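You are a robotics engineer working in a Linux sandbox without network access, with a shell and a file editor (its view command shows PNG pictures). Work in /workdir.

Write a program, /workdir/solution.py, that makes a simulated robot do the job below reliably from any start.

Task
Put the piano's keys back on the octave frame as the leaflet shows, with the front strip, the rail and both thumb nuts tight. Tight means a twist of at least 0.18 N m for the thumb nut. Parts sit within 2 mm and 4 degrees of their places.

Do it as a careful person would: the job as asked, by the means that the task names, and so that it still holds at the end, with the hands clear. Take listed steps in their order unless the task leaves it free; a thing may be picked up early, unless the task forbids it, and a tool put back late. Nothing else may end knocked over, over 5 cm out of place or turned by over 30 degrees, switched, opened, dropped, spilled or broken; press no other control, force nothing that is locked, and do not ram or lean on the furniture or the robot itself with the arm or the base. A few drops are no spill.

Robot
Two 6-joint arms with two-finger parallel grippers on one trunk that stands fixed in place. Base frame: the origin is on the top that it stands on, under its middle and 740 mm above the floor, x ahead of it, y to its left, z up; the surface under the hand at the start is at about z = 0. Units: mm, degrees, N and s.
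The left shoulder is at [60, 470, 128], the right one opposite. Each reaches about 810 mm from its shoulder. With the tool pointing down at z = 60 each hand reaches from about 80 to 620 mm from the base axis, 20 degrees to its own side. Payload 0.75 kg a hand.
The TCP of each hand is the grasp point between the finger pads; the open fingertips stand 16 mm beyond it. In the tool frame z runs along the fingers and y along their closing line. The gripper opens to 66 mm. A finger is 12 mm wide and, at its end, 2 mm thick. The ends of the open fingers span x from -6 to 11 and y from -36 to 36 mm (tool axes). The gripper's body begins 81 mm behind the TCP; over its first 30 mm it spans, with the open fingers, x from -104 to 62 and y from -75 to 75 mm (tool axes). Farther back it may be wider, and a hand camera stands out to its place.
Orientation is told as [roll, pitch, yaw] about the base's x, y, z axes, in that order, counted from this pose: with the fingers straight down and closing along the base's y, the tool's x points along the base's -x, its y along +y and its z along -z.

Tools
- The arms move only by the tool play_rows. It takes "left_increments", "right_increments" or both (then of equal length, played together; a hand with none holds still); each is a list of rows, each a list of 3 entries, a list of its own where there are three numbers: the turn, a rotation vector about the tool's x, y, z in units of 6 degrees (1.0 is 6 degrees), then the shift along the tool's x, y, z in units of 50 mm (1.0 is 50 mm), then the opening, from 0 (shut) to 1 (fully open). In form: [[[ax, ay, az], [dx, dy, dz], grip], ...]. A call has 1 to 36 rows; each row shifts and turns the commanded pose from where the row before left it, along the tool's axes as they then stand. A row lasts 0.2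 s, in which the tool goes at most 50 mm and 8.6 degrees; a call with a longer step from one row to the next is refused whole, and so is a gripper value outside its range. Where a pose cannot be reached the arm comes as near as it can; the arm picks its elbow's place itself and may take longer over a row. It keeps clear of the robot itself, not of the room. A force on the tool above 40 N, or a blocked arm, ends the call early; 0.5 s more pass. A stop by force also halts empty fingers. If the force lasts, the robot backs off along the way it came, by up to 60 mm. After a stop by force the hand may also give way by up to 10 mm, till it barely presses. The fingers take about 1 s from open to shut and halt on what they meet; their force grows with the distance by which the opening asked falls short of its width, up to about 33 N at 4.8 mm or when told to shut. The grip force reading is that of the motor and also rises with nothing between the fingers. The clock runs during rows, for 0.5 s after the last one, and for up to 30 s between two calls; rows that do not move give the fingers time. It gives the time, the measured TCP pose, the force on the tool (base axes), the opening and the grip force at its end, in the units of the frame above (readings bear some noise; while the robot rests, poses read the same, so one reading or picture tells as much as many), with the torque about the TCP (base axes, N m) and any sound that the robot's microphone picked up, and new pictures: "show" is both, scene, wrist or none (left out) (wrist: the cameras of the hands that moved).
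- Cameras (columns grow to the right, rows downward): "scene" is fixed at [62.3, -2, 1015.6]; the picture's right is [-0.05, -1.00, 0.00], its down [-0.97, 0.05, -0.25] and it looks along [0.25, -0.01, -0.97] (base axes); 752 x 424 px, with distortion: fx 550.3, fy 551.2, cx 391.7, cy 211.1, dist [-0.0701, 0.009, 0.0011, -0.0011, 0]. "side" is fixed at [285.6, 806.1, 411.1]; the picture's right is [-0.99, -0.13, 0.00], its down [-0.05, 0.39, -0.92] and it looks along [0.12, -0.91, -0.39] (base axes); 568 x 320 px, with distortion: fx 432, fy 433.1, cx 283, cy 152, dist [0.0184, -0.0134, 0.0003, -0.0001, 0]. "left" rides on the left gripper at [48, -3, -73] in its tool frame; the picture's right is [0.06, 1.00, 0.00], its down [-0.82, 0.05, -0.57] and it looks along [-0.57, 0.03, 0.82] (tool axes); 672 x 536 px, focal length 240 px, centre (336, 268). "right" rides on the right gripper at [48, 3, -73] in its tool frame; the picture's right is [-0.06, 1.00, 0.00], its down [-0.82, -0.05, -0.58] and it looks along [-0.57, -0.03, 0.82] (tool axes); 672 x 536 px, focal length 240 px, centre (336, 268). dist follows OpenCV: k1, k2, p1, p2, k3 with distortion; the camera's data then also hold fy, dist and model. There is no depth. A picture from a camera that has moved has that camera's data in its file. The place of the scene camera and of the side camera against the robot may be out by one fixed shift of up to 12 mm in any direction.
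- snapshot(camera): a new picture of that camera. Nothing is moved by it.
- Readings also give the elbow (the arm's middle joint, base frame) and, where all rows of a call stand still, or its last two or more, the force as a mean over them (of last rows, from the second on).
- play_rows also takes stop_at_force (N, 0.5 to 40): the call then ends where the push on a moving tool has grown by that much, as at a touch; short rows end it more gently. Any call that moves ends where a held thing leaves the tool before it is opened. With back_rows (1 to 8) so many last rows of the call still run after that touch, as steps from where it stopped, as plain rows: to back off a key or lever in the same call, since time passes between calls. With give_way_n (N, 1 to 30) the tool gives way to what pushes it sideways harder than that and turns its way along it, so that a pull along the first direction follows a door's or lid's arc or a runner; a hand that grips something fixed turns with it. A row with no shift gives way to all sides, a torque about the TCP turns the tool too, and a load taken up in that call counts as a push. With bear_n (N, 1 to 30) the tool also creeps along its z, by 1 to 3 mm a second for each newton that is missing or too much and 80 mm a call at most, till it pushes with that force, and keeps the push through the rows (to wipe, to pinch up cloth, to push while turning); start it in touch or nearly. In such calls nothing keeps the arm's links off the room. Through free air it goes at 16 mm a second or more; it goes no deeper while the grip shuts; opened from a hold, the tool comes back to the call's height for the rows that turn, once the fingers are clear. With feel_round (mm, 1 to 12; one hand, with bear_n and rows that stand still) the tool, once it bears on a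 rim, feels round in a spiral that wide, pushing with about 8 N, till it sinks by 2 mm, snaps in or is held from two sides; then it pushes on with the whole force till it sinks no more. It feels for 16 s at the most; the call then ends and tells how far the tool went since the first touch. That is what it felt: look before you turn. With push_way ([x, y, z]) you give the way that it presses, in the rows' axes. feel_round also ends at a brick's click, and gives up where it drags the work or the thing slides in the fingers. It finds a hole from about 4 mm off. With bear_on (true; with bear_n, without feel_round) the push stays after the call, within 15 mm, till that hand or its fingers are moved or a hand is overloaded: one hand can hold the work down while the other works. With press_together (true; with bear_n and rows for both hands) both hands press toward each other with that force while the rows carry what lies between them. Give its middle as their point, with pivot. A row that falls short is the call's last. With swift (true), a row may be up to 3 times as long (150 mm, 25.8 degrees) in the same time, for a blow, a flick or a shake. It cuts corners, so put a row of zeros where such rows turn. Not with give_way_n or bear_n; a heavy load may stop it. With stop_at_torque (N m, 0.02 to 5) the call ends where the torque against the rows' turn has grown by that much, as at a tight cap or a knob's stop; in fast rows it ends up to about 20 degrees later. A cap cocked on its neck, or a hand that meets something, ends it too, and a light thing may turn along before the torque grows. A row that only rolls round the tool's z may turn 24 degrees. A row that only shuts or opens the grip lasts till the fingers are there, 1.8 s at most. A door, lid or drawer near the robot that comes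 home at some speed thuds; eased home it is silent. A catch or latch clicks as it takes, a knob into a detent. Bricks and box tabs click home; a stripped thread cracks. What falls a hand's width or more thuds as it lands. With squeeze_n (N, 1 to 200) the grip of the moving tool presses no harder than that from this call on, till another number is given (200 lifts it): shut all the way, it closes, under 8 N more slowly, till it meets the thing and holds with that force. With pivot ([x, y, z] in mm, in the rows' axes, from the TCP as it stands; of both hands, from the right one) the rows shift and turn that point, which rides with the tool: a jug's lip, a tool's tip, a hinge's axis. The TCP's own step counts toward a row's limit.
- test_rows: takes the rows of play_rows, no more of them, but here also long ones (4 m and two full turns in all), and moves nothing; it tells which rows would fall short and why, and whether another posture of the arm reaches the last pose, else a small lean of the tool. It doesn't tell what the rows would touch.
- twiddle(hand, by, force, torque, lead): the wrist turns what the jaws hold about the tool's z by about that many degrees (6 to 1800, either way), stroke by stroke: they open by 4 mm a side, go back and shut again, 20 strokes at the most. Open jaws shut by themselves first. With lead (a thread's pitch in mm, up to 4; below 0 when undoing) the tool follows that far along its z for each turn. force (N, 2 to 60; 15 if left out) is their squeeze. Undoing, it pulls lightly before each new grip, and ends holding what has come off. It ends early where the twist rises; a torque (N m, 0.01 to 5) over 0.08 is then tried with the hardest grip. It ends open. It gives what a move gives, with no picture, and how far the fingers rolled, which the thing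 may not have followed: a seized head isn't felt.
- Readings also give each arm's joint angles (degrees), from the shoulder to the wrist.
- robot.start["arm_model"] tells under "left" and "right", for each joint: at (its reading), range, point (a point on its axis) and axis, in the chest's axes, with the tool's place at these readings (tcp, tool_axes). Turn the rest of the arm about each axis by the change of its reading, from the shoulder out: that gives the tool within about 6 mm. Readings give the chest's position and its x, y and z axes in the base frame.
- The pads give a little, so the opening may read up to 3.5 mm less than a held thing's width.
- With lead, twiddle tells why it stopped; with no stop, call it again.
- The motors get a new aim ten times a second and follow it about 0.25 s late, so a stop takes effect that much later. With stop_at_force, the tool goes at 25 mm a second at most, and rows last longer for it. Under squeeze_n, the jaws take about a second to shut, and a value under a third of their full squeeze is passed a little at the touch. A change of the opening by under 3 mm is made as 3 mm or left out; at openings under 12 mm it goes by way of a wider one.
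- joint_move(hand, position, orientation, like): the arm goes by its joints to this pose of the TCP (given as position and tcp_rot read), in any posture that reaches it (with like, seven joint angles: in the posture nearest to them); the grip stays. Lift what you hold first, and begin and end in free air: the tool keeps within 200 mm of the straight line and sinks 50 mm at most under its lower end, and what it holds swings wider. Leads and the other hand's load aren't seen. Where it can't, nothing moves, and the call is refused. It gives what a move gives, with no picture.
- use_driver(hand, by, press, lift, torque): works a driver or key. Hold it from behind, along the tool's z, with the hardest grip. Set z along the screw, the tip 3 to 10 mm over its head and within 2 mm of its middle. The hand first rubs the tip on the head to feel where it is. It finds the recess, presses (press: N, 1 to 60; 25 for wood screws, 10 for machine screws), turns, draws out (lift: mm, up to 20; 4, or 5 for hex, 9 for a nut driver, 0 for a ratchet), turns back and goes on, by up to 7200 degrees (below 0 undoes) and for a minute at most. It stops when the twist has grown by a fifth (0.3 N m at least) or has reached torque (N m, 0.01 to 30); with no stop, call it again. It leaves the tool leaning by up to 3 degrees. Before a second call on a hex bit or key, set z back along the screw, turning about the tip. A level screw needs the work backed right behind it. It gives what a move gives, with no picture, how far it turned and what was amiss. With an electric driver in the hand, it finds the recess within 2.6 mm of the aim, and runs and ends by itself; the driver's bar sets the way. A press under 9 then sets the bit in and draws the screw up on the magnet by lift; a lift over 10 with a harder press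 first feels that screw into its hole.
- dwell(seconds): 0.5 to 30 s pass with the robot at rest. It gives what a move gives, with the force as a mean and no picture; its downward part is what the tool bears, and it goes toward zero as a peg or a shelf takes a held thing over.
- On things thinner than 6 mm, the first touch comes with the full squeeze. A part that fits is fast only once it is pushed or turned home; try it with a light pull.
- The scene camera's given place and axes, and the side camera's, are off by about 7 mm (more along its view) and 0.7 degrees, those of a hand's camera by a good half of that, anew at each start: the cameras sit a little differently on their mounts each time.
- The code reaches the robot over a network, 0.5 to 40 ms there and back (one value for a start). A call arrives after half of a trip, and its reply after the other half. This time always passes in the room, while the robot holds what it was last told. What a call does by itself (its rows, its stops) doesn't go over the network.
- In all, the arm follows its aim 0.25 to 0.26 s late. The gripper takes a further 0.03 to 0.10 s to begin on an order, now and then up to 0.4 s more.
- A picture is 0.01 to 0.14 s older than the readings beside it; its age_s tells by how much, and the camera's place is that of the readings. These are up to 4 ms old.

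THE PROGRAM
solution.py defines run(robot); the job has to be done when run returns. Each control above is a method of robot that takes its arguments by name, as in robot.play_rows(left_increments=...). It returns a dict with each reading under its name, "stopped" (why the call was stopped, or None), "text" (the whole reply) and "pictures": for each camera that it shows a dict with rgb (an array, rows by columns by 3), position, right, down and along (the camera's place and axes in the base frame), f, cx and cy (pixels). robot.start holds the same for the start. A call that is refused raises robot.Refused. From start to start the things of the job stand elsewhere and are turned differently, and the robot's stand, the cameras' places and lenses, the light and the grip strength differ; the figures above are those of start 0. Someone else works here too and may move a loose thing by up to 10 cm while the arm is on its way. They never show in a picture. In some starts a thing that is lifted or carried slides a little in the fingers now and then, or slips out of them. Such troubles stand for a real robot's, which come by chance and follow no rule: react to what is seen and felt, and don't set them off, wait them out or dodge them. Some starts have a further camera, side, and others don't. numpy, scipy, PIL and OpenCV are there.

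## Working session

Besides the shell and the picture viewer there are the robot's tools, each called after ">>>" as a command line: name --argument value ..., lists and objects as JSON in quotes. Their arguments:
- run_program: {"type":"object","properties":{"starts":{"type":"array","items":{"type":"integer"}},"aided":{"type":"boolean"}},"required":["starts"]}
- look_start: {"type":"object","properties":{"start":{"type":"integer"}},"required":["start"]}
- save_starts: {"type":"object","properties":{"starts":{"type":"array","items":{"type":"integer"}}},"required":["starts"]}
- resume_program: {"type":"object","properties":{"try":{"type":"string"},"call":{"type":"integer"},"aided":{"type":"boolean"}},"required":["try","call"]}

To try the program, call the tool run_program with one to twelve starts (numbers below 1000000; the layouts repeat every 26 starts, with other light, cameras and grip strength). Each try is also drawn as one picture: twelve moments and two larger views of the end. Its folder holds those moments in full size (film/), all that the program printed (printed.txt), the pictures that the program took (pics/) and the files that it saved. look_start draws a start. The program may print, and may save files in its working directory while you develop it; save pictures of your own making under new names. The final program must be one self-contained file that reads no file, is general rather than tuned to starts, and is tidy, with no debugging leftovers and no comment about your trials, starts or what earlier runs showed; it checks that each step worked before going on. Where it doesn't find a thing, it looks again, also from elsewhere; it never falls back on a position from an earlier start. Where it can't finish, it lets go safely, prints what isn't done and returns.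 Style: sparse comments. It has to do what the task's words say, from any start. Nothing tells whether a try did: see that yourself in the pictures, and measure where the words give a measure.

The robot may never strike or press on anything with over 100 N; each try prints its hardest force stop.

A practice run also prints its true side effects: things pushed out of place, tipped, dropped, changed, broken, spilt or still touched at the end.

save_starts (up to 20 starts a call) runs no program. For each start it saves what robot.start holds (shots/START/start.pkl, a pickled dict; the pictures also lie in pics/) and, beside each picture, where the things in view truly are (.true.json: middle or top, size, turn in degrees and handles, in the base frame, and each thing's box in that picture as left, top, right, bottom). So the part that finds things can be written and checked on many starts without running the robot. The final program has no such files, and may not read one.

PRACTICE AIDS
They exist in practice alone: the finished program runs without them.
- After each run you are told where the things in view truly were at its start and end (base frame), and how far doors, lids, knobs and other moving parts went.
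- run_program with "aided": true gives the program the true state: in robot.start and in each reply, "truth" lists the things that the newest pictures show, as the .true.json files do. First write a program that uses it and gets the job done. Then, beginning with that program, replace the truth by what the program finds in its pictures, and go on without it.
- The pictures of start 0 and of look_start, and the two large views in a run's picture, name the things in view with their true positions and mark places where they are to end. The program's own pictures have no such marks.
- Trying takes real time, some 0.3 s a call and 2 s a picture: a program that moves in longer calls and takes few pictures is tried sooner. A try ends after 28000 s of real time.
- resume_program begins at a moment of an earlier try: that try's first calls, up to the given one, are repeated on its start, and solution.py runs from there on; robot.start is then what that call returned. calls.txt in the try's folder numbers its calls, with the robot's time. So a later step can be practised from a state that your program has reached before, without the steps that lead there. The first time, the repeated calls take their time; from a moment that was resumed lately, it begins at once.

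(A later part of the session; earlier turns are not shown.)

```bash
cd /workdir && cat src/g_job.py
```

```text
# ---------------------------------------------------------------- the job

# Where the left hand looks from: x, y, z and pitch. The right hand's places mirror these.
LOOKOUTS = ((280, 130, 300, 0), (215, 270, 250, 0), (360, 260, 280, -14),
            (370, 110, 250, -18), (195, 80, 240, 0), (280, 380, 230, 0))
FINGER_LOOKOUTS = (70, 230, 150, 25), (40, 200, 120, 30), (60, 150, 110, 25)
PARKED = 220, 330, 200, 0
THREAD = 5.8     # how high over its seat a nut's thread takes
STROKE = 320
MOVED = 8, 8, 0.1, 0.05, 0.05, 4


# The strip and the rail go in with the end under the camera first.
TILTS = {'strip': 1.9, 'rail': 1.3}


def gates(kind):
    """Where a part meets something on its way down: x on the part, the height over its seat,
    the best x and y, and the leeway in x and y."""
    back_pin, front_pin, keys = BACK_PIN_TOP - FELT_TOP, FRONT_PIN_TOP - FELT_TOP, SHAPES['C'].high[2]
    slot, stud = BLOCK_TOP - PLATE_TOP, STUD_TOP - RAIL_TOP
    return np.array({
        'black': [(0, back_pin, 0, 0, 0.9, 0.8), (-130, keys, 0, 0, 9, 0.6), (-110, front_pin, 0, 0, 9, 0.8)],
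        'white': [(0, back_pin, 0, 0, 0.9, 0.8), (-180, keys, 0, -1.2, 9, 1.7), (-165, front_pin, 0, -0.2, 9, 0.8)],
        'strip': [(-103, slot, 3, 0, 2, 0.8), (103, slot, -0.8, 0, 1.1, 0.9)],
        'rail': [(-STUD_Y, stud + 12, 0, 0, 0.7, 0.7), (STUD_Y, stud + 12, 0, 0, 9, 0.7)],
        'nut': [(0, stud, 0, 0, 0.7, 0.7)]}['white' if kind in WHITES else kind], float)


class Job:
    def __init__(self, robot):
        self.robot = robot
        self.arms = [Arm(robot, side) for side in ('left', 'right')]
        self.scene = Scene(self.arms)
        self.frame = self.scene.frame
        self.busy = None

    # ---- moving

    def load(self, arm):
        return next((p for p in self.scene.parts if p.carrier is arm), None)

    def travel(self, arm, goal, **how):
        """Up, across and down. Near the trunk the hand does not turn."""
        if self.busy not in (None, arm):
            other, self.busy = self.busy, None
            self.go(other, PARKED)
        self.busy = arm
        load = self.load(arm)
        points = apply(load.place, load.shape.points) if load else TIP[None]
        ends = []
        for T in (arm.pose, goal):
            T = shift(z=max(CARRY - apply(T, points)[:, 2].min(), 0)) @ T
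            ends.append([T] + [shift(x=200 - T[0, 3]) @ T] * bool(norm(T[:2, 3]) < 190))
        way = [arm.drawn_in(T) for T in ends[0] + ends[1][::-1]] + [goal]
        arm.move(*[T for T, before in zip(way, [arm.pose] + way) if T is goal or norm(T - before) > 0.1], **how)

    def go(self, arm, lookout, **how):
        x, y, z, pitch = lookout
        self.travel(arm, arm.drawn_in(shift(x, arm.sign * y, z) @ turn(y=pitch) @ DOWN), **how)

    # ---- looking

    def view(self, arm):
        return View(arm, self.robot.snapshot(camera=arm.side)['pictures'][arm.side])

    def calibrate(self, arm):
        for lookout in FINGER_LOOKOUTS:
            self.go(arm, lookout, gap=FULL_GAP)
            if calibrate_mount(self.view(arm)):
                return

    def look(self, arm, lookout):
        """A view from there, or None if it cannot be tied to the frame."""
        self.go(arm, lookout, gap=FULL_GAP)
        view, scene = self.view(arm), self.scene
        match = scene.mat and scene.fit(view)
        if match and match.get(self.frame, 1) > scene.enough or find_frame(scene, view):
            find_mat(scene, view)
            find_tint(scene, view)
            forget_gone(scene, view)
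            return view
        return None

    def survey(self, arm, lookout):
        view = self.look(arm, lookout)
        if view:
            find_parts(self.scene, view)
        return view

    def examine(self, view, kind):
        """If the view seems to show a fallen part, looks at that from three sides to learn how it lies."""
        guess = find_fallen(self.scene, [view], kind)
        if guess is None:
            return
        x, y, _ = guess.centre
        arm, height, views = self.arms[int(y < 0)], 100 + np.ptp(guess.shape.points[:, 0]) / 2, {}
        for ahead, aside in (45, -65), (5, 65), (0, 0):
            view = self.look(arm, (np.clip(x + ahead, 170, 480), abs(y) + aside, height, 0))
            if view:
                views[view] = inv(self.frame.pose) @ view.T
        for view, camera in views.items():
            view.T = self.frame.pose @ camera
        part = views and find_fallen(self.scene, [*views][::-1], kind)
        if part:
            self.scene.parts.append(part)

    def prepare(self):
        self.busy = self.arms[1]
        for arm in self.arms:
            self.calibrate(arm)
            for lookout in LOOKOUTS[:3]:
                self.survey(arm, lookout)

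    def search_places(self):
        """Arms and lookouts: over where the busy hand is, then all round, then afresh from elsewhere."""
        x, y = self.busy.pose[:2, 3]
        yield self.busy, (max(x - 20, 180), self.busy.sign * y, 240, np.clip(10 - x / 20, -12, 0))
        for aside in 0, 35, -35:
            for (x, y, z, pitch), arm in itertools.product(LOOKOUTS[3:] + LOOKOUTS[:3], self.arms):
                yield arm, (x - aside, y + aside, z - abs(aside), pitch)
            self.scene.parts, self.scene.false_finds = [p for p in self.scene.parts if p.carrier], []
            self.scene.enough = max(self.scene.enough - 0.08, POOR_MATCH)

    def locate(self, kind, seat):
        """The loose parts of this kind, the nearest to the seat first. One that is astray is looked for."""
        scene, goal = self.scene, apply(self.frame.pose @ seat, SHAPES[kind].centre)
        for looks, place in enumerate(self.search_places()):
            loose = [p for p in scene.parts if p.kind == kind and p.carrier is None]
            if loose and (looks > 4 or not scene.missing(kind)):
                return sorted(loose, key=lambda p: (lies_flat(p), norm(p.centre - goal)))
            with contextlib.suppress(Trouble):
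                view = self.survey(*place)
                if view and STOCK[kind] > sum(p.kind == kind for p in scene.parts):
                    self.examine(view, kind)
        raise Lost('it is nowhere to be seen')

    def sight(self, arm, part, spreads):
        """Measures a loose part from close by."""
        view, scene, spreads = self.view(arm), self.scene, spreads if lies_flat(part) else TUMBLED
        alone = view.without([thing for thing in scene.things_for(view) if thing is not part])
        if all(scene.fit(v, {part: spreads}).get(part, 0) < scene.enough for v in (view, alone)):
            scene.parts.remove(part)
            scene.false_finds.append(part.centre)
            find_parts(scene, view, 170)
            raise Trouble('it is not where it was')
        kind = part.kind
        name_keys(scene, view)
        if part.kind != kind:
            raise Trouble('it is another key')

    def watch(self, arm, part, spreads=HELD, with_frame=True):
        """Measures the held part. A poorer match will do while it is followed step by step."""
        view, scene = self.view(arm), self.scene
        match = scene.fit(view, {part: spreads}, rough=spreads is not HELD)
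        held, frame, place = match.get(part, 0), match.get(self.frame, 0), part.place
        if held < 0.7 or frame < scene.enough:
            match = scene.fit(view, {part: SLID})
            if match.get(part, 0) < held + 0.05:
                part.place = place
            held, frame = max(held, match.get(part, 0)), max(frame, match.get(self.frame, 0))
        least = scene.enough - 0.15 * (spreads is HELD)
        if held < least:
            raise Trouble('the held part is not as expected')
        if with_frame and frame < least:
            raise Trouble('the frame is not where it was')

    # ---- handling

    def straddle(self, arm, part, grip):
        """Brings the open fingers down round the part. Returns whether they got there."""
        gap, depth = opening_for(self.scene, part, levelled(part), grip)[0], HOLDS[part.kind][2]
        arm.move(*(shift(z=depth + z) @ levelled(part) @ grip for z in (30, 14)), gap=gap)
        self.sight(arm, part, LYING)
        arm.move(*(shift(z=z) @ levelled(part) @ grip for z in (depth + 14, 0)), step=12)
        for _ in range(4):
            self.sight(arm, part, LYING)
            tip = apply(arm.pose, TIP)
            miss = apply(levelled(part) @ grip, TIP) - tip
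            if (abs(miss @ arm.pose[:3, :3]) < [3.5, 3, 2 if lies_flat(part) else 4]).all():
                return True
            if arm.landed:
                self.make_room(part)
            if arm.landed or miss[2] > 2:
                break
            arm.steer(tip, 0.8 * miss, 0, max(-miss[2], 0))
        return False

    def grasp(self, arm, part, grip):
        """Shuts the fingers, which square the part up. Returns whether they hold it."""
        arm.set_fingers(0, squeeze_n=200)
        if not -4 < arm.gap - width_in(part, grip) < 3:
            return False
        part.attach(arm)
        across = part.place[:3, :3] @ np.round(grip[:3, 1])
        part.place = nudged(part.place, np.r_[0, 0, 0, np.degrees(np.cross(across, [0, 1, 0]))], TIP)
        part.place[1, 3] -= apply(part.place, [0, 0, part.shape.centre[2]])[1]
        return True

    def pick(self, arm, part, grip):
        self.travel(arm, shift(z=55) @ levelled(part) @ grip, gap=width_in(part, grip) + 16)
        self.sight(arm, part, MOVED)
        if opening_for(self.scene, part, levelled(part), grip)[1] < 1:
            self.make_room(part)
        if not any(self.straddle(arm, part, grip) for _ in range(3)):
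            raise Trouble('the fingers do not get round it')
        if lies_flat(part):
            part.home = part.pose
        if not self.grasp(arm, part, grip):
            self.scene.parts.remove(part)
            self.scene.false_finds.append(part.centre)
            raise Trouble('the fingers missed it')

    def let_go(self, arm, part, carrier, place):
        with contextlib.suppress(Trouble):
            arm.set_fingers(width_in(part, inv(part.place)) + 7)
        part.carrier, part.place = carrier, place
        with contextlib.suppress(Trouble):
            arm.move(shift(z=45) @ arm.pose, step=10)

    def put_down(self, arm, part, spot, anyway=False):
        self.travel(arm, shift(z=30) @ spot @ inv(part.place))
        for spreads, height in (JUST_TAKEN, 8), (HELD, -0.5):
            with contextlib.suppress(*[Trouble] * anyway):
                self.watch(arm, part, spreads, with_frame=False)
            arm.move(shift(z=height) @ spot @ inv(part.place), step=6, touching=height < 0)
        self.let_go(arm, part, None, shift(*(part.pose - spot)[:2, 3]) @ spot)

    def take_over(self, arm, part, grip):
        """Closes in on the part that the other hand holds out. Returns whether this hand holds it too."""
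        self.travel(arm, part.pose @ grip @ shift(z=-90), gap=width_in(part, grip) + 24)
        for back, spreads in (45, OFFERED), (20, OFFERED), (0, SLID), (0, JUST_TAKEN):
            part.attach(arm)
            match = self.scene.fit(self.view(arm), {part: spreads}).get(part, 0)
            self.note(part, 'offered', round(match, 2), apply(grip, TIP) - apply(inv(part.place), TIP))
            part.attach(None)
            if match < POOR_MATCH and back < 45:
                return False
            arm.move(part.pose @ grip @ shift(z=-back), step=12)
        return self.grasp(arm, part, grip)

    def turn_upright(self, part):
        """One hand lifts a tipped part and holds it out, and the other takes it from its top."""
        giver, grip, taker, other, meeting = plan_turning(self.scene, part)
        self.pick(giver, part, grip)
        self.travel(giver, meeting @ inv(part.place))
        place, self.busy, taken = part.place, taker, False
        with contextlib.suppress(Trouble):
            taken = self.take_over(taker, part, other)
        holder, empty = (taker, giver) if taken else (giver, taker)
        if not taken:
            part.carrier, part.place = giver, place
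        self.busy = empty
        empty.set_fingers(44)
        empty.move(empty.drawn_in(empty.pose @ shift(z=-90)))
        self.go(empty, PARKED)
        self.busy = holder

    def push(self, arm, part, way):
        """Takes the shut fingers along the way. The part has to be found anew."""
        self.scene.parts.remove(part)
        arm.move(shift(z=30) @ way[0], way[0], step=10, gap=0)
        arm.move(*way[1:], shift(z=40) @ way[-1], step=6)

    def make_room(self, part):
        """Pushes a hemmed-in part clear if there is a way to, which ends this try."""
        found = plan_push(self.scene, part)
        if found:
            arm, way = found
            self.travel(arm, shift(z=50) @ way[0])
            self.push(arm, part, way)
            raise Trouble('there is no room for the fingers')

    def stroke_over(self, nut):
        """Brushes the top of a nut that lies on its rim, so that it falls onto its hub."""
        arm, axis = self.arms[int(nut.centre[1] < 0)], nut.pose[:3, 2] * [1, 1, 0]
        self.travel(arm, arm.drawn_in(pose(nut.centre + [0, 0, 55]) @ DOWN), gap=40)
        self.sight(arm, nut, MOVED)
        tips = (nut.centre + [0, 0, 8] + d * axis / norm(axis) for d in (24, -22))
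        self.push(arm, nut, [pose(tip) @ DOWN @ pose(-TIP) for tip in tips])

    def lower(self, arm, part, seat, bias):
        """Steers the part down through its gates. Returns whether it got through."""
        table = gates(part.kind)
        marks, levels, aims, leeway = table[:, :1] * [1, 0, 0], table[:, 1], table[:, 2:4] + bias, table[:, 4:]
        stance = pose(marks[0]) @ shift(*aims[0]) @ turn(y=-TILTS.get(part.kind, 0)) @ pose(-marks[0])

        def tool_at(height):
            return shift(z=height) @ self.frame.pose @ seat @ stance @ inv(part.place)

        def misses():
            off = apply(inv(self.frame.pose @ seat) @ part.pose, marks) - marks
            return off[:, 2], off[:, :2] - aims

        self.travel(arm, tool_at(levels[0] + 24))
        self.watch(arm, part, JUST_TAKEN)
        for _ in range(3):
            arm.move(tool_at(levels[0] + 24), tool_at(levels[0] + 9), step=12)
            self.watch(arm, part)
            if abs(misses()[1][0]).max() < 2.2:
                break
        gap = HOLDS[part.kind][0] + 7
        floor = next(h for h in range(99) if finger_room(self.scene, tool_at(h), gap, part) > 0.4)
        if part.kind == 'nut':
            floor = THREAD
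        strain, held = arm.strain, part.place
        for _ in range(25):
            heights, off = misses()
            clearance = heights - levels
            ahead = clearance > -2.5
            astray = ahead & (abs(off) > leeway).any(1)
            self.note(part, heights, off[[0, -1]].ravel(), arm.strain - strain, floor)
            if not ahead.any() or (heights[0] < floor + 0.7 and not astray.any()):
                arm.steer(part.centre, (0, 0), 0, max(heights[0] - floor, 0))
                return True
            if norm((arm.strain - strain) / [5, 5, 12]) > 1 or abs(angles(part.place @ inv(held))[1]) > 2.5:
                return False
            drop = min(4 + max(clearance[ahead].min() - 2, 0), heights[0] - floor,
                       (clearance - 2)[astray & (clearance > -1)].min(initial=99))
            drop = drop * (drop > 0.7)
            along = off[np.where(ahead, clearance, 99).argmin(), 0] * (0.7 if ahead[0] or part.kind == 'strip' else 0.2)
            across = off[:, 1] * np.where(ahead, 0.7, 0.2)
            span = marks[-1, 0] - marks[0, 0]
            yaw = np.degrees((across[0] - across[-1]) / span) if span else 0
            aside = -(self.frame.pose @ seat)[:3, :2] @ [along, across[0]]
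            arm.steer(apply(part.pose, marks[0]), aside, yaw, drop)
            self.watch(arm, part)
        return False

    def note(self, *a):
        pass

    def insert(self, arm, part, seat):
        for bias in (0, 0), (0, 0), (1.2, 0), (-1.2, 0), (0, 0.9), (0, -0.9):
            if self.lower(arm, part, seat, bias):
                return
        raise Trouble('it does not go down')

    def regrip(self, arm, nut, seat, squeeze):
        """Lets go, winds the wrist back above the nut and takes it again. Returns its height over its seat."""
        arm.set_fingers(min(arm.gap + 14, 44))
        arm.move(shift(z=STUD_TOP + 16 + FINGER_TIP - arm.pose[2, 3]) @ arm.pose)
        arm.roll(arm.sign * arm.command[5] - STROKE / 2)
        for look in range(6):
            if self.scene.fit(self.view(arm), {nut: ON_STUD, self.frame: NUDGED}).get(nut, 0) < POOR_MATCH:
                raise Trouble('the nut is not on its stud')
            tip = apply(arm.pose, [1.5, 0, FINGER_TIP])
            off = apply(nut.pose, [0, 0, 5.5]) - tip
            self.note(nut, off[:2], -off[2], nut.place[2, 3] - seat[2, 3])
            if (abs(off @ arm.pose[:3, :3]) < [2, 1.1, 2.5]).all():
                break
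            if look:
                arm.steer(tip, 0.8 * off, 0, -off[2] * (abs(off[2]) > 1))
            else:
                upright = np.degrees(np.cross(arm.pose[:3, 2], [0, 0, -1]))
                arm.move(*(nudged(arm.pose, np.r_[off * [1, 1, k], upright], tip) for k in (0.2, 1)), step=12, gap=44)
        # Without the aim beyond the dead band, the fingertips do not creep down onto the rail.
        arm.play([arm.q + arm.lag[:, 0]] * 2, gap=0, squeeze_n=squeeze)
        return nut.place[2, 3] - seat[2, 3]

    def tighten(self, arm, nut, seat):
        """Spins the nut down with a light grip, and twists it tight with the hardest."""
        nut.carrier, nut.place = self.frame, shift(z=THREAD) @ seat
        above = inv(self.frame.pose) @ shift(z=25) @ arm.pose
        twists = [0.24, 0.23, 0.22, 0.21, 0.2, 0.19]
        for stroke in range(18):
            try:
                if self.regrip(arm, nut, seat, 14) > THREAD - 1.5 and stroke > 5 or not twists:
                    break
                if arm.roll(STROKE, stop_at_torque=0.08) and self.regrip(arm, nut, seat, 200) < THREAD - 2.5:
                    torque = twists.pop(0)
                    if all('torque' in arm.roll(angle, step=3, stop_at_torque=twist)
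                           for angle, twist in ((48, torque), (30, min(torque, 0.2)))):
                        return True
            except Trouble:
                with contextlib.suppress(Trouble):
                    self.look(arm, LOOKOUTS[0])
                    self.travel(arm, self.frame.pose @ above)
        return False

    def check(self, arm, part, seat):
        """A part that is not in its seat counts as loose again."""
        ends = gates(part.kind)[:, :1] * [1, 0, 0]
        for look, spreads in enumerate((JUST_SEATED, JUST_SEATED, ASKEW, ASKEW, JUST_SEATED)):
            part.place, least = seat, self.scene.enough if look < 4 else POOR_MATCH
            match = self.scene.fit(self.view(arm), {part: spreads}).get(part, 0)
            off = apply(inv(seat) @ part.place, ends) - ends
            self.note(part, 'check', round(match, 2), off)
            if match > least and (off < [2.5, 3, 5]).all() and (off > [-2.5, -3, -8]).all():
                part.place = seat
                return
            if spreads is ASKEW and match > least:
                part.attach(None)
                break
            with contextlib.suppress(Trouble):
                arm.move(arm.drawn_in(shift(-20, 0, 15) @ arm.pose))
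        else:
            self.scene.parts.remove(part)
        raise Trouble('it is not in its seat')

    def advance(self, kind, seat):
        """Takes a part of this kind one step nearer to the seat. Returns whether it is there."""
        parts = self.locate(kind, seat)
        if tipped(parts[0]):
            (self.stroke_over if kind == 'nut' else self.turn_upright)(parts[0])
            return False
        part, arm, grip, goal, final = plan(self.scene, [p for p in parts if not tipped(p)], seat)
        self.pick(arm, part, grip)
        if not final:
            self.put_down(arm, part, goal)
            return False
        seat = min(alike(kind, seat), key=lambda T: norm(self.frame.pose @ T - goal))
        self.insert(arm, part, seat)
        if kind == 'nut' and not self.tighten(arm, part, seat):
            print('A thumb nut may not be tight.')
        self.let_go(arm, part, self.frame, seat)
        self.check(arm, part, seat)
        return True

    def free_hand(self):
        """Lays down what the busy hand holds, and forgets what it has lost. Returns whether it laid anything down."""
        arm = self.busy
        part = self.load(arm)
        holds = part and arm.gap > width_in(part, inv(part.place)) - 4
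        if holds:
            roll = quarter_roll(DOWN @ part.place)
            spots = [part.home] * (part.home is not None and not roll)
            spots += table_spots(self.scene, part, roll, (0, -30, 30, -100, 100, -170, 170))
            reached = (T for spot in spots for T in within_reach(arm, alike(part.kind, spot), inv(part.place), 1))
            self.put_down(arm, part, next(reached, spots[0]), anyway=True)
        elif part:
            self.scene.parts.remove(part)
        if arm.opening == 0:
            arm.set_fingers(arm.gap + 8)
        return holds

    def install(self, kind, seat):
        reason = 'too many tries'
        for attempt in range(16):
            self.scene.enough = np.clip(GOOD_MATCH - 0.05 * (attempt - 2), POOR_MATCH, GOOD_MATCH)
            try:
                if self.free_hand():
                    self.survey(self.busy, LOOKOUTS[0])
                if self.advance(kind, seat):
                    return
            except Lost:
                raise
            except Trouble as trouble:
                reason = trouble
        raise Trouble(reason)


def run(robot):
    job, to_do = Job(robot), seats()
    try:
        job.prepare()
        while to_do:
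            job.install(*to_do[0][1:])
            to_do.pop(0)
    except Trouble as trouble:
        print(f'Stopped at the {to_do[0][0]}: {trouble}. Not in place:', ', '.join(name for name, *_ in to_do))
    try:
        job.free_hand()
        job.go(job.busy, PARKED)
    except Trouble as trouble:
        print(f'The hands are not clear: {trouble}.')
```

```bash
cd /workdir && cat src/f_plan.py
```

```text
# ---------------------------------------------------------------- grips and plans

CARRY = 100.0       # how high a carried part's underside, or an empty hand's tips, travel
FINGER_BODY = np.array([(x, y, FINGER_TIP - h) for h in (0, 3, 6, 9, 13, 18, 26, 36)
                        for x in np.linspace(-0.4 * h, 10 + 0.17 * h, 4)
                        for y in np.linspace(0, 2 + 0.45 * h, 3)])

# Where a part is held: its width there, the place along it, and how deep the fingertips reach.
HOLDS = {**{note: (13, -95, 12) for note in WHITES}, 'F': (13, -95, 7), 'black': (10, -80, 9),
         'strip': (12, -55, 7), 'rail': (28, -65, 9), 'nut': (28, -1, 13)}


def seats():
    """Name, kind and seat of each part, in the leaflet's order."""
    keys = [(f'key {note}', 'black' if '#' in note else note, shift(BACK_PINS_X, PIN_Y[note], FELT_TOP))
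            for note in sorted(NOTES, key=len)]
    return keys + [('front strip', 'strip', shift(SLOT_X, 0, PLATE_TOP) @ turn(z=90)),
                   ('rail', 'rail', shift(STUD_X, 0, RAIL_TOP - SHAPES['rail'].high[2]) @ turn(z=90)),
                   ('left thumb nut', 'nut', shift(STUD_X, STUD_Y, RAIL_TOP) @ turn(z=180)),
                   ('right thumb nut', 'nut', shift(STUD_X, -STUD_Y, RAIL_TOP) @ turn(z=180))]


def alike(kind, T):
    """The poses at which a part looks as it does at T."""
    turns = {'strip': (0, 180), 'rail': (0, 180), 'nut': sorted(range(-150, 181, 30), key=abs)}
    return [T @ turn(z=angle) for angle in turns.get(kind, [0])]


def levelled(part):
    """The part's pose as upright fingers will square it up."""
    T, middle = part.pose, shift(z=part.shape.centre[2])
    return T @ middle @ turn(x=quarter_roll(T) - roll_of(T)) @ inv(middle)


def grips(kind, final, roll=0):
    """Tool poses in the axes of a part with this roll, best first.
    For its seat a key is held with the camera over its front."""
    width, middle, depth = HOLDS[kind]
    height = SHAPES[kind].high[2]
    rise = (width if roll % 180 else height) / 2 - (7 if roll else depth)
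    if kind in ('strip', 'rail'):
        choices = itertools.product([0, 10, -10] + [25, 40, 55] * (not final), [0], range(-20, 11, 10))
    elif kind == 'nut':
        choices = [(0, 0, 0)]
    else:
        choices = itertools.product([0, -12, 12] + [-24, 24] * (not final), [0] + [180] * (not final), [0])
    return [shift(middle + along, 0, height / 2) @ turn(x=-roll) @ shift(z=rise)
            @ turn(z=flip) @ turn(y=lean) @ DOWN @ pose(-TIP)
            for along, flip, lean in sorted(choices, key=lambda c: (c[0] / 30) ** 2 + (c[2] / 15) ** 2 + c[2] / 99)]


def width_in(part, grip):
    return part.shape.high[2] if abs(grip[2, 1]) > 0.7 else HOLDS[part.kind][0]


def finger_room(scene, tool, gap, part):
    """How far the fingers stay from everything but this part."""
    points = apply(tool, np.vstack([(FINGER_BODY + [0, gap / 2, 0]) * [1, s, 1] for s in (-1, 1)]))
    solids = [(p.shape, p.pose) for p in (scene.frame, *scene.parts) if p is not part]
    return min(shape.distance(apply(inv(T), points)) for shape, T in solids + [(PINS, scene.frame.pose)])


def opening_for(scene, part, place, grip):
    """The opening that keeps the fingers clearest of the part and of its neighbours, and that clearance."""
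    width = width_in(part, grip)
    room, gap = max((min(finger_room(scene, place @ grip, width + 2 * spare, part), spare), width + 2 * spare)
                    for spare in (2, 3, 4, 6, 8))
    return gap, room


def within_reach(arm, places, grip, margins):
    """The places at which the arm can work and from which it can lift, those with the least stretch first."""
    for place in sorted(places, key=lambda T: round(norm((T @ grip)[:2, 3] - arm.pivots[0, :2]) / 20)):
        if all(arm.reach(shift(z=z) @ place @ grip, margins) is not None for z in (max(CARRY - place[2, 3], 40), 0)):
            yield place


def carries(scene, part, source, goals, final, margins):
    """Arm, grip and goal with which one hand takes the part from the source to one of the goals,
    and which of its like poses the source is then taken to be."""
    arms = sorted(scene.arms, key=lambda arm: -arm.sign * (goals[0] @ shift(*part.shape.centre))[1, 3])
    for least in (4, 1) + (0,) * (margins < 2):
        for grip, arm in itertools.product(grips(part.kind, final), arms):
            goal = next(within_reach(arm, goals, grip, margins), None)
            starts = within_reach(arm, alike(part.kind, source), grip, min(margins, 2))
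            for start in starts if goal is not None else []:
                if opening_for(scene, part, start, grip)[1] >= least:
                    return arm, grip, goal, start
    return None


def table_spots(scene, part, roll=0, asides=(0, -30, 30)):
    """Free places on the table along the mat's front edge, first where both arms reach."""
    mat, half = scene.mat
    across = apply(inv(mat), [mat[0, 3] - half[0], 0, 0])[1]
    others = [p for p in scene.parts if p is not part]
    lying = shift(part.shape.centre[0] - HOLDS[part.kind][1]) @ resting(part.shape, roll)
    for out, aside, angle in itertools.product((28, 68), asides, [0] if part.kind == 'nut' else [90, -90]):
        middle = apply(mat, [-half[0] - out - 8 * (part.kind == 'nut'), across + aside, 0])
        spot = shift(*middle[:2]) @ turn(z=heading(mat) + angle) @ lying
        if all(p.shape.distance(apply(inv(p.pose) @ spot, part.shape.points[::9])) > 12 for p in others):
            yield spot


def plan(scene, parts, seat):
    """Part, arm, grip and where the part goes next: its seat, or a spot from which the other arm takes it."""
    for margins, part in itertools.product((3, 2, 1.4), parts):
        goals, source = alike(part.kind, scene.frame.pose @ seat), levelled(part)
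        found = carries(scene, part, source, goals, True, margins)
        final = found is not None
        for spot in table_spots(scene, part):
            if not found and carries(scene, part, spot, goals, True, margins):
                found = carries(scene, part, source, [spot], False, margins)
        if found:
            arm, grip, goal, start = found
            part.place = part.place @ inv(source) @ start
            return part, arm, grip, goal, final
    raise Trouble('no arm can take it to its place')


def plan_push(scene, part):
    """An arm and its way, along which shut fingers swing an end of the part to where it can be gripped."""
    shape, source, best, most = part.shape, levelled(part), None, 0
    along, length = shape.points[:, 0], np.ptp(shape.points[:, 0])
    for T, (x, back), aside in itertools.product(
            alike(part.kind, source), ((along.min(), 0), (along.max(), 180)), (30, -30, 16, -16)):
        end = pose(apply(T, shape.points[abs(along - x) < 2]).mean(0)) @ turn(z=heading(T) + back)
        swing = end @ shift(25, aside) @ turn(z=-np.degrees(aside / max(length, 100))) @ inv(end)
        footprint = apply(inv(scene.frame.pose) @ swing, spine(part, 0.5)) * [1, 1, 0] + [0, 0, MAT_TOP]
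        if scene.frame.shape.distance(footprint) == 0:
            continue
        for arm, side in itertools.product(scene.arms, (90, -90)):
            way = [end @ shift(*at, -2) @ turn(z=side) @ DOWN @ pose(-TIP) for at in ((-15, 0), (-2, 0), (19, aside))]
            if all(list(within_reach(arm, [U], np.eye(4), 2)) and finger_room(scene, U, 0, part) > 1 for U in way[::2]):
                room = max(opening_for(scene, part, swing @ T, grip)[1]
                           for grip in grips(part.kind, False, quarter_roll(T))[:10])
                if room > most:
                    best, most = (arm, way), room
                break
    return best


def plan_turning(scene, part):
    """For a tipped part: the arm and grip to lift it, the other arm and its upright grip, and where they meet."""
    roll, source = quarter_roll(part.pose), levelled(part)
    meetings = [shift(x, 0, 200) @ turn(z=angle) @ turn(x=roll / 2) @ shift(-HOLDS[part.kind][1])
                for x in (290, 330, 250) for angle in (0, 180)]
    for least, (giver, taker), grip in itertools.product(
            (4, 1, 0), itertools.permutations(scene.arms), grips(part.kind, False, roll)):
        if list(within_reach(giver, [source], grip, 2)) and opening_for(scene, part, source, grip)[1] >= least:
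            for meeting, other in itertools.product(meetings, grips(part.kind, False)):
                apart = abs(apply(grip, TIP)[0] - apply(other, TIP)[0])
                if (apart > 44 and giver.sign * (meeting @ grip)[1, 2] < 0
                        and all(arm.reach(meeting @ T @ shift(z=z), 2) is not None
                                for arm, T in ((giver, grip), (taker, other)) for z in (0, -90))):
                    return giver, grip, taker, other, meeting
    raise Trouble('no arm can turn it upright')
```

```bash
cd /workdir && cat src/c_view.py src/d_scene.py
```

```text
# ---------------------------------------------------------------- pictures

# The outline of a finger as its camera sees it: (x, y beyond the pad, z) in the tool's axes.
FINGER = np.array([(-36, 12, -70), (-36, 8.5, -50), (0.1, -0.1, 15.2), (10.1, 0.2, 16.2),
                   (18, 23.4, -29.5), (25, 23.4, -40), (25, 300, -40), (-36, 300, -70)])
FINGER_EDGES = np.array([(FINGER[3], (15, 14.5, -12)), (FINGER[2], FINGER[3]), ((-6, 1.6, -1), FINGER[2])])


def resemblance(colours, paint):
    off, (hue, light) = colours - COLOURS[paint], VARIETY[paint].T
    distance = ((off[..., ::2] - off[..., 1:2]) ** 2).sum(-1) / hue ** 2 + (off.mean(-1) / light) ** 2
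    return 1 / (1 + (distance / 7) ** 2)


class View:
    def __init__(self, arm, picture):
        self.arm = arm
        q = arm.inverse(camera_pose(picture) @ inv(arm.read_mount), arm.q)
        if q is not None:
            arm.q = q
        self.T = arm.pose @ arm.mount
        self.f, self.middle = picture['f'], np.array([picture['cx'] - 0.5, picture['cy'] + 0.2])
        rgb = picture['rgb'].astype(np.float32)
        self.size = np.array(rgb.shape[1::-1])
        self.raw_log = np.log(cv2.GaussianBlur(rgb, (0, 0), 0.7) + 25)
        self.remove_tint()
        self.light = cv2.GaussianBlur((rgb / 255) ** 1.5, (0, 0), 0.7)
        self.gap = arm.gap
        self.mask_fingers()

    def remove_tint(self):
        self.log = self.raw_log - np.median(self.arm.tints or [0], axis=0).astype(np.float32)

    def mask_fingers(self):
        mask = np.zeros(self.size[::-1], np.uint8)
        for s in (-1, 1):
            finger = (FINGER + [0, self.gap / 2, 0]) * [1, s, 1]
            outline = self.project(finger, self.arm.mount)[0].astype(np.int32)
            cv2.fillPoly(mask, [outline], 1)
        mask[[0, -1]] = mask[:, [0, -1]] = 1
        self.clear = cv2.dilate(mask, np.ones((7, 7), np.uint8)) == 0

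    def without(self, things):
        """This view with the things blanked out."""
        mask = self.clear.astype(np.uint8)
        for thing in things:
            camera = inv(thing.pose) @ self.T
            for uv, depth in (self.project(points, camera) for points in thing.shape.solids):
                if (depth > 10).any():
                    cv2.fillConvexPoly(mask, cv2.convexHull(uv[depth > 10].astype(np.int32)), 0)
        other = copy.copy(self)
        other.clear = mask > 0
        return other

    def project(self, points, T=None):
        c = apply(inv(self.T if T is None else T), points)
        return self.middle + self.f * c[:, :2] / np.maximum(c[:, 2:], 1), c[:, 2]

    def shows(self, uv):
        x, y = np.clip(uv, 0, self.size - 1).astype(int).T
        return self.clear[y, x]

    def pixels(self, step):
        uv = np.mgrid[:self.size[0]:step, :self.size[1]:step].reshape(2, -1).T
        return uv[self.shows(uv)]

    def rays(self, uv):
        return np.c_[(uv - self.middle) / self.f, np.ones(len(uv))] @ self.T[:3, :3].T

    def colours(self, points):
        """The colour at each point of a grid, and whether it is in sight."""
        uv = self.project(points.reshape(-1, 3))[0]
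        spots = uv.reshape(*points.shape[:2], 2).clip(-9, 9999).astype(np.float32)
        return cv2.remap(self.log, spots, None, cv2.INTER_LINEAR), self.shows(uv).reshape(points.shape[:2])

    def likeness(self, points, name):
        colours, shown = self.colours(points)
        return (shown * resemblance(colours, PAINT[name])).astype(np.float32)

    def outline(self, points, ways, T=None):
        """Pixels, edge normals, depths, pixels per mm, and how a point's shift moves its edge."""
        T = self.T if T is None else T
        uv, depth = self.project(points, T)
        along = (self.project(points + 0.1 * ways, T)[0] - uv) / 0.1
        scale = norm(along, axis=1) + 1e-9
        normal = along[:, ::-1] * [1, -1] / scale[:, None]
        slope = np.c_[self.f * normal, -(normal * (uv - self.middle)).sum(1)] @ T[:3, :3].T
        return uv, normal, depth, scale, slope / np.maximum(depth, 1)[:, None]

    def gradients(self, image, uv, normal, steps):
        spots = (uv[:, None] + steps[:, None] * normal[:, None]
                 + np.array([-1.5, 0, 1.5])[:, None, None, None] * (normal[:, ::-1] * [1, -1])[:, None])
        spots = spots.reshape(3 * len(uv), -1, 2).astype(np.float32)
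        values = cv2.remap(image, spots, None, cv2.INTER_LINEAR, borderMode=cv2.BORDER_REPLICATE)
        values = values.reshape(3, len(uv), -1, 3).mean(0)
        return values[:, 2:] - values[:, :-2]

    def edge_scores(self, uv, normal, paint_a, paint_b, steps):
        """How much the inner steps along each normal look like an edge from paint b to paint a."""
        hue = np.eye(3) - 0.7 / 3
        seen = self.gradients(self.log, uv, normal, steps) @ hue
        expected = (COLOURS[paint_a] - COLOURS[paint_b]) @ hue
        score = np.einsum('nkc,nc->nk', seen, expected / norm(expected, axis=1, keepdims=True))
        size = norm(seen, axis=2) + 1e-4
        return np.where(EITHER_WAY[paint_a, paint_b, None], size, score * np.maximum(score, 0) / size)

    def find_edges(self, uv, normal, paint_a, paint_b, reach):
        """How far along its normal each edge lies, and how clear it is."""
        steps, each = np.arange(-reach - 1.5, reach + 1.6, 0.5), np.arange(len(uv))
        score = self.edge_scores(uv, normal, paint_a, paint_b, steps)
        seen = self.gradients(self.light, uv, normal, steps)
        steps = steps[1:-1]
        k = (score * np.exp(-0.5 * (steps / reach) ** 2))[:, 2:-2].argmax(1) + 2
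        strength = score[each, k]
        peak = np.einsum('nkc,nc->nk', seen, seen[each, k])
        for _ in range(2):
            k = k + (peak[each, k + 1] > peak[each, k]) - (peak[each, k - 1] > peak[each, k])
            k = np.clip(k, 1, len(steps) - 2)
        a, b, c = (peak[each, k + i] for i in (-1, 0, 1))
        found = steps[k] + 0.5 * np.clip(0.5 * (a - c) / np.minimum(a - 2 * b + c, -1e-12), -1, 1)
        return found, np.clip((strength - 0.015) / 0.06, 0, 1)

    def rough_step(self, uv, normal, paint_a, paint_b, J, doubt, reach=40):
        """Samples the doubt for the step that brings the most edges near their like."""
        scores = self.edge_scores(uv, normal, paint_a, paint_b, np.arange(-reach - 1, reach + 2))
        scores = np.tanh(scores / 0.2).astype(np.float32)
        scores[:, [0, -1]] = 0
        root = np.linalg.cholesky(doubt)
        J = J @ root
        # Edges that alone tell of some direction count for more.
        leverage = (J * np.linalg.solve(J.T @ J + 100 * np.eye(len(root)), J.T).T).sum(1) ** 0.7
        draws = np.random.default_rng(0).normal(size=(1200, len(root)))
        draws[0] = 0

        def fittest(tries, blur):
            k = np.clip(np.round(J @ tries.T).astype(int) + reach, 0, 2 * reach)
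            merit = leverage @ np.take_along_axis(cv2.GaussianBlur(scores, (15, 1), blur), k, 1)
            return tries[np.argsort(-merit / (1 + (tries ** 2).sum(1) / 150))[:12]]

        best = draws[:1]
        for spread, blur in ((1.5, 2.5), (0.8, 2.2), (0.4, 1.8), (0.2, 1.2)):
            best = fittest(best[np.arange(len(draws)) % len(best)] + spread * draws, blur)
        for way in np.tile(np.linalg.eigh(J.T @ J)[1].T[-6:], (2, 1)):
            best = fittest(best[0] + np.linspace(-4, 4, 161)[:, None] * way, 1.5)
        return root @ fittest(best[0] + 0.08 * draws, 0.8)[0]


def solve_edges(J, found, weight, prior, sofar, reach):
    """Robust least squares for the step that moves the model's edges onto the found ones.
    Also returns its information and each edge's miss."""
    step = np.zeros(J.shape[1])
    noise = max(1.2, reach / 2)
    for i in range(7):
        width = max(0.5, reach / 1.5 / 1.3 ** i)
        w = weight / (1 + ((found - J @ step) / width) ** 2) ** 2 / noise ** 2
        information = J.T @ (J * w[:, None]) + prior
        step = np.linalg.solve(information, J.T @ (w * found) - prior @ sofar)
    return step, information, np.where(weight > 0.1, abs(found - J @ step), np.inf)


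def twist_columns(slope, points, centre):
    return np.c_[slope, np.radians(np.cross(points - centre, slope))]


def calibrate_mount(view):
    """Finds where the camera sits on its hand, from the fingertips against the table."""
    points, ways = [], []
    for s in (-1, 1):
        for a, b in (FINGER_EDGES + [0, view.gap / 2, 0]) * [1, s, 1]:
            points.append(a + np.linspace(0.2, 0.8, 10)[:, None] * (b - a))
            ways.append(np.tile(s * (b - a) / norm(b - a), (10, 1)))
    points, ways = np.vstack(points), np.vstack(ways)
    start = view.arm.read_mount
    blue = view.log[..., 2] - 0.7 * view.log[..., 0]
    normal = view.outline(points, ways, start)[1]
    tries = np.mgrid[-13:13:21j, -13:13:21j, -13:13:21j].reshape(3, -1).T
    uv = view.project((points - tries[:, None]).reshape(-1, 3), start)[0].reshape(len(tries), -1, 2)
    outside, inside = (blue[tuple(np.round(uv + d * normal).astype(int).T[::-1])] for d in (3, -3))
    x = np.r_[tries[(outside - inside).mean(0).argmax()], 0, 0, 0]
    prior = np.diag(np.array([4, 4, 4, 0.35, 0.35, 0.35]) ** -2.0) * 0.1
    table, finger = (np.full(len(points), PAINT[name]) for name in ('table', 'finger'))
    for reach in (5, 3, 2):
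        mount = nudged(start, x, start[:3, 3])
        uv, normal, _, _, slope = view.outline(points, ways, mount)
        found, weight = view.find_edges(uv, normal, table, finger, reach)
        J = -twist_columns(slope, points, mount[:3, 3])
        step, _, miss = solve_edges(J, found, weight, prior, x, reach)
        x += step
    if (miss < 1).mean() < 0.7:
        return False
    view.arm.mount = nudged(start, x, start[:3, 3])
    return True


# ---------------------------------------------------------------- the model of the scene

# How far a part may be from where it is believed: shifts and turns in its carrier's axes.
LYING = 3, 3, 0.1, 0.05, 0.05, 2
GUESSED = 7, 7, 0.1, 0.05, 0.05, 2
TUMBLED = 5, 5, 2, 2, 2, 3
OFFERED = 7, 7, 7, 4, 4, 4
STANDING = 0.3, 0.3, 0.01, 0.01, 0.01, 0.08
SEATED = 0.3, 0.3, 0.3, 0.2, 0.2, 0.15
HELD = 0.3, 0.2, 0.25, 0.3, 1.5, 0.2
JUST_TAKEN = 2, 0.6, 1.2, 0.7, 2, 0.5
SLID = 6, 1.5, 4, 2, 6, 1.5
JUST_SEATED = 0.7, 0.7, 3, 1.5, 1.5, 0.3
ON_STUD = 0.5, 0.5, 2, 0.3, 0.3, 0.1
NUDGED = 3, 3, 0.01, 0.01, 0.01, 1
ASKEW = 3, 3, 9, 4, 4, 2
GOOD_MATCH, POOR_MATCH = 0.6, 0.44
THIN = 0.4
OFFSET_SPREAD = np.array([1, 1, 1, 3, 3, 3.0])


class Scene:
    def __init__(self, arms):
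        self.arms = arms
        self.frame = Part('frame', shift(x=300))
        self.mat, self.green = None, np.zeros((0, 3))
        self.parts = []
        self.false_finds = []       # where a part was not as it seemed
        self.enough = GOOD_MATCH    # the least match that counts
        # Covariance of both arms' joint offsets and of the whole layout's x, y and heading.
        self.doubt = np.diag(np.r_[OFFSET_SPREAD, OFFSET_SPREAD, 100, 100, 30] ** 2)

    def note(self, *a):
        pass

    def missing(self, kind):
        kinds = WHITES if kind in WHITES else [kind]
        return sum(STOCK[k] for k in kinds) > sum(p.kind in kinds for p in self.parts)

    def on_mat(self, points, margin=0.0):
        if self.mat is None:
            return np.ones(len(points), bool)
        place, half = self.mat
        return (abs(apply(inv(place), points)[:, :2]) < half + margin).all(1)

    def cast(self, view, uv, things):
        """Depth, paint and thing (-1 for the ground) at these pixels."""
        eye, rays = view.T[:3, 3], view.rays(uv)
        fall = np.maximum(-rays[:, 2], 1e-3)
        ground = eye + rays * ((eye[2] - MAT_TOP) / fall)[:, None]
        mat, beyond = self.on_mat(ground), norm(ground - self.frame.centre, axis=1) > 600
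        depth = (eye[2] - MAT_TOP * mat + 0.5) / fall
        paint, owner = np.select([mat, beyond], [PAINT['mat'], PAINT['room']], PAINT['table']), np.full(len(uv), -1)
        for i, thing in enumerate(things):
            d, p = thing.shape.cast(thing.pose, eye, rays)
            nearer = d < depth
            depth[nearer], paint[nearer], owner[nearer] = d[nearer], p[nearer], i
        return depth, paint, owner

    def edges(self, view, things, others=()):
        """Points on the things' edges that the picture should show, and how sharply."""
        poses = [thing.pose for thing in things]
        points = np.vstack([apply(T, t.shape.points) for t, T in zip(things, poses)])
        ways = np.vstack([t.shape.ways @ T[:3, :3].T for t, T in zip(things, poses)])
        owner = np.repeat(np.arange(len(things)), [len(t.shape.lots) for t in things])
        lots = np.concatenate([t.shape.lots for t in things])
        uv, normal, depth, scale, slope = view.outline(points, ways)
        k = np.flatnonzero((depth > 20) & view.shows(uv) & (scale > 0.2) & (lots < scale * 0.3))
        spots = uv[k] + np.array([0.3, -0.3, 1.7, -1.7])[:, None, None] * normal[k]
        met, paint, _ = (a.reshape(4, -1) for a in self.cast(view, spots.reshape(-1, 2), [*things, *others]))
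        shown = ((abs(met[:2].min(0) - depth[k]) < 0.012 * depth[k])
                 & (paint[0] != paint[1]) & DISTINCT[paint[2], paint[3]])
        k, paint = k[shown], paint[:, shown]
        # An edge is blurred by a thin face beside it, and by what the nut's chamfer mirrors.
        sharpness = np.select([(paint[:2] != paint[2:]).any(0), (paint == PAINT['brass']).any(0)], [THIN, 0.62], 1)
        return points[k], slope[k], owner[k], sharpness, (uv[k], normal[k], paint[2], paint[3])

    def things_for(self, view):
        return [self.frame] + [p for p in self.parts if p.carrier in (None, self.frame, view.arm)]

    def drift(self, arm):
        """The offsets change as the arm moves. Returns where they are in the covariance."""
        own = slice(0, 6) if arm is self.arms[0] else slice(6, 12)
        moved, keep = inv(arm.last_seen) @ arm.pose, np.ones(15)
        noise = 0.001 + (norm(moved[:3, 3]) + 3 * norm(angles(moved))) / 3e3
        keep[own] = np.sqrt(1 - noise / (noise + OFFSET_SPREAD ** 2))
        self.doubt *= np.outer(keep, keep)
        self.doubt[own, own] += np.diag((1 - keep[own] ** 2) * OFFSET_SPREAD ** 2)
        arm.offset = arm.offset * keep[own]
        arm.last_seen = arm.pose
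        return own

    def fit(self, view, free=None, things=None, frame_shift=(0, 0, 0), rough=True, learn=True):
        """Moves the arm's offsets and the things until their edges lie on the picture's. Those in
        free may move by as much as it gives. Returns how well each thing in sight matches, 0 to 1."""
        arm, frame, free = view.arm, self.frame, free or {}
        things = things or self.things_for(view)
        own = self.drift(arm)
        usual = {None: LYING, frame: SEATED, arm: HELD}
        spreads = [free.get(t, STANDING if t is frame else usual[t.carrier]) for t in things]
        doubt = block_diag(self.doubt, np.diag(np.ravel(spreads) ** 2))
        prior, x = inv(doubt), np.zeros(len(doubt))
        offsets, centre = [a.offset for a in self.arms], frame.centre
        places = {thing: thing.place for thing in things + self.parts}
        blocks = {thing: slice(15 + 6 * i, 21 + 6 * i) for i, thing in enumerate(things)}
        pivots = {t: TIP if t.carrier is arm else apply(t.place, t.shape.centre) for t in things}
        standing = np.array([thing.carrier is not arm for thing in things])

        def assume(x):
            for a, offset, change in zip(self.arms, offsets, (x[:6], x[6:12])):
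                a.offset = offset + change
            layout = nudged(np.eye(4), np.r_[x[12:14], 0, 0, 0, x[14]], centre)
            for thing, place in places.items():
                if thing in blocks:
                    place = nudged(place, x[blocks[thing]], pivots[thing])
                thing.place = place if thing.carrier else layout @ place
            view.T = arm.pose @ arm.mount
            return layout

        def linearised():
            assume(x)
            points, slope, owner, sharpness, edges = self.edges(view, things)
            tool, joints = arm.forward(arm.q + arm.offset)
            J = np.zeros((len(points), len(x)))
            J[:, own] = -twist_columns(slope, points, tool[:3, 3]) @ joints * standing[owner, None]
            J[:, 12:15] = twist_columns(slope, points, centre)[:, [0, 1, 5]] * standing[owner, None]
            crosswise = np.zeros(len(points), bool)
            for i, thing in enumerate(things):
                k = owner == i
                crosswise[k] = np.greater(*abs(slope[k] @ thing.pose[:3, :3]).T[[0, 1]])
                T = thing.carrier.pose if thing.carrier else np.eye(4)
                J[k, blocks[thing]] = twist_columns(slope[k] @ T[:3, :3], apply(inv(T), points[k]), pivots[thing])
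                if thing.carrier is frame:
                    J[k, blocks[frame]] = twist_columns(slope[k], points[k], frame.centre)
            return J, owner, crosswise, sharpness, edges

        x[[15, 16, 20]] = frame_shift
        for thing in [None] * rough + [thing for thing in free if thing is not frame]:
            J, owner, *_, edges = linearised()
            k = np.flatnonzero(owner == things.index(thing) if thing else standing[owner])
            k, block = k[::len(k) // 400 + 1], blocks.get(thing, slice(0, 21))
            if len(k) > 10:
                x[block] += view.rough_step(*(e[k] for e in edges), J[k, block], doubt[block, block])
        for reach in (6, 4, 2.5, 2):
            J, owner, crosswise, sharpness, edges = linearised()
            if len(J) < 12:
                assume(0 * x)
                return {}
            found, clarity = view.find_edges(*edges, reach)
            step, information, miss = solve_edges(J * sharpness[:, None], found * sharpness, clarity, prior, x, reach)
            x += step
        match, thin = {}, sharpness == THIN
        good, weight = miss < np.where(thin, 0.7, 1), TELLING[edges[2], edges[3]] * np.where(thin, 0.4, 1)
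        for i, thing in enumerate(things):
            its = np.array([t is thing or (t.carrier is thing and t not in free) for t in things])[owner] * weight
            if its.sum() >= 6:
                slack = 10 if thing is frame else 4 if thing.carrier is arm else 1
                ways = (0.2 + (good @ (its * k) + slack) / (its @ k + slack) for k in (crosswise, ~crosswise))
                match[thing] = min(good @ its / its.sum(), *ways)
        weight *= standing[owner]
        if good @ weight < 0.55 * weight.sum():
            x[:15] = 0
            match = {thing: share for thing, share in match.items() if thing.carrier is arm}
        elif learn:
            self.doubt = inv(information)[:15, :15]
        for thing in things:
            if match.get(thing, 0) < self.enough or (thing.carrier is frame and thing not in free):
                x[blocks[thing]] = 0
        x[17:20] = 0
        layout = assume(x)
        self.green = apply(layout, self.green)
        self.mat = self.mat and (layout @ self.mat[0], self.mat[1])
        return match
```

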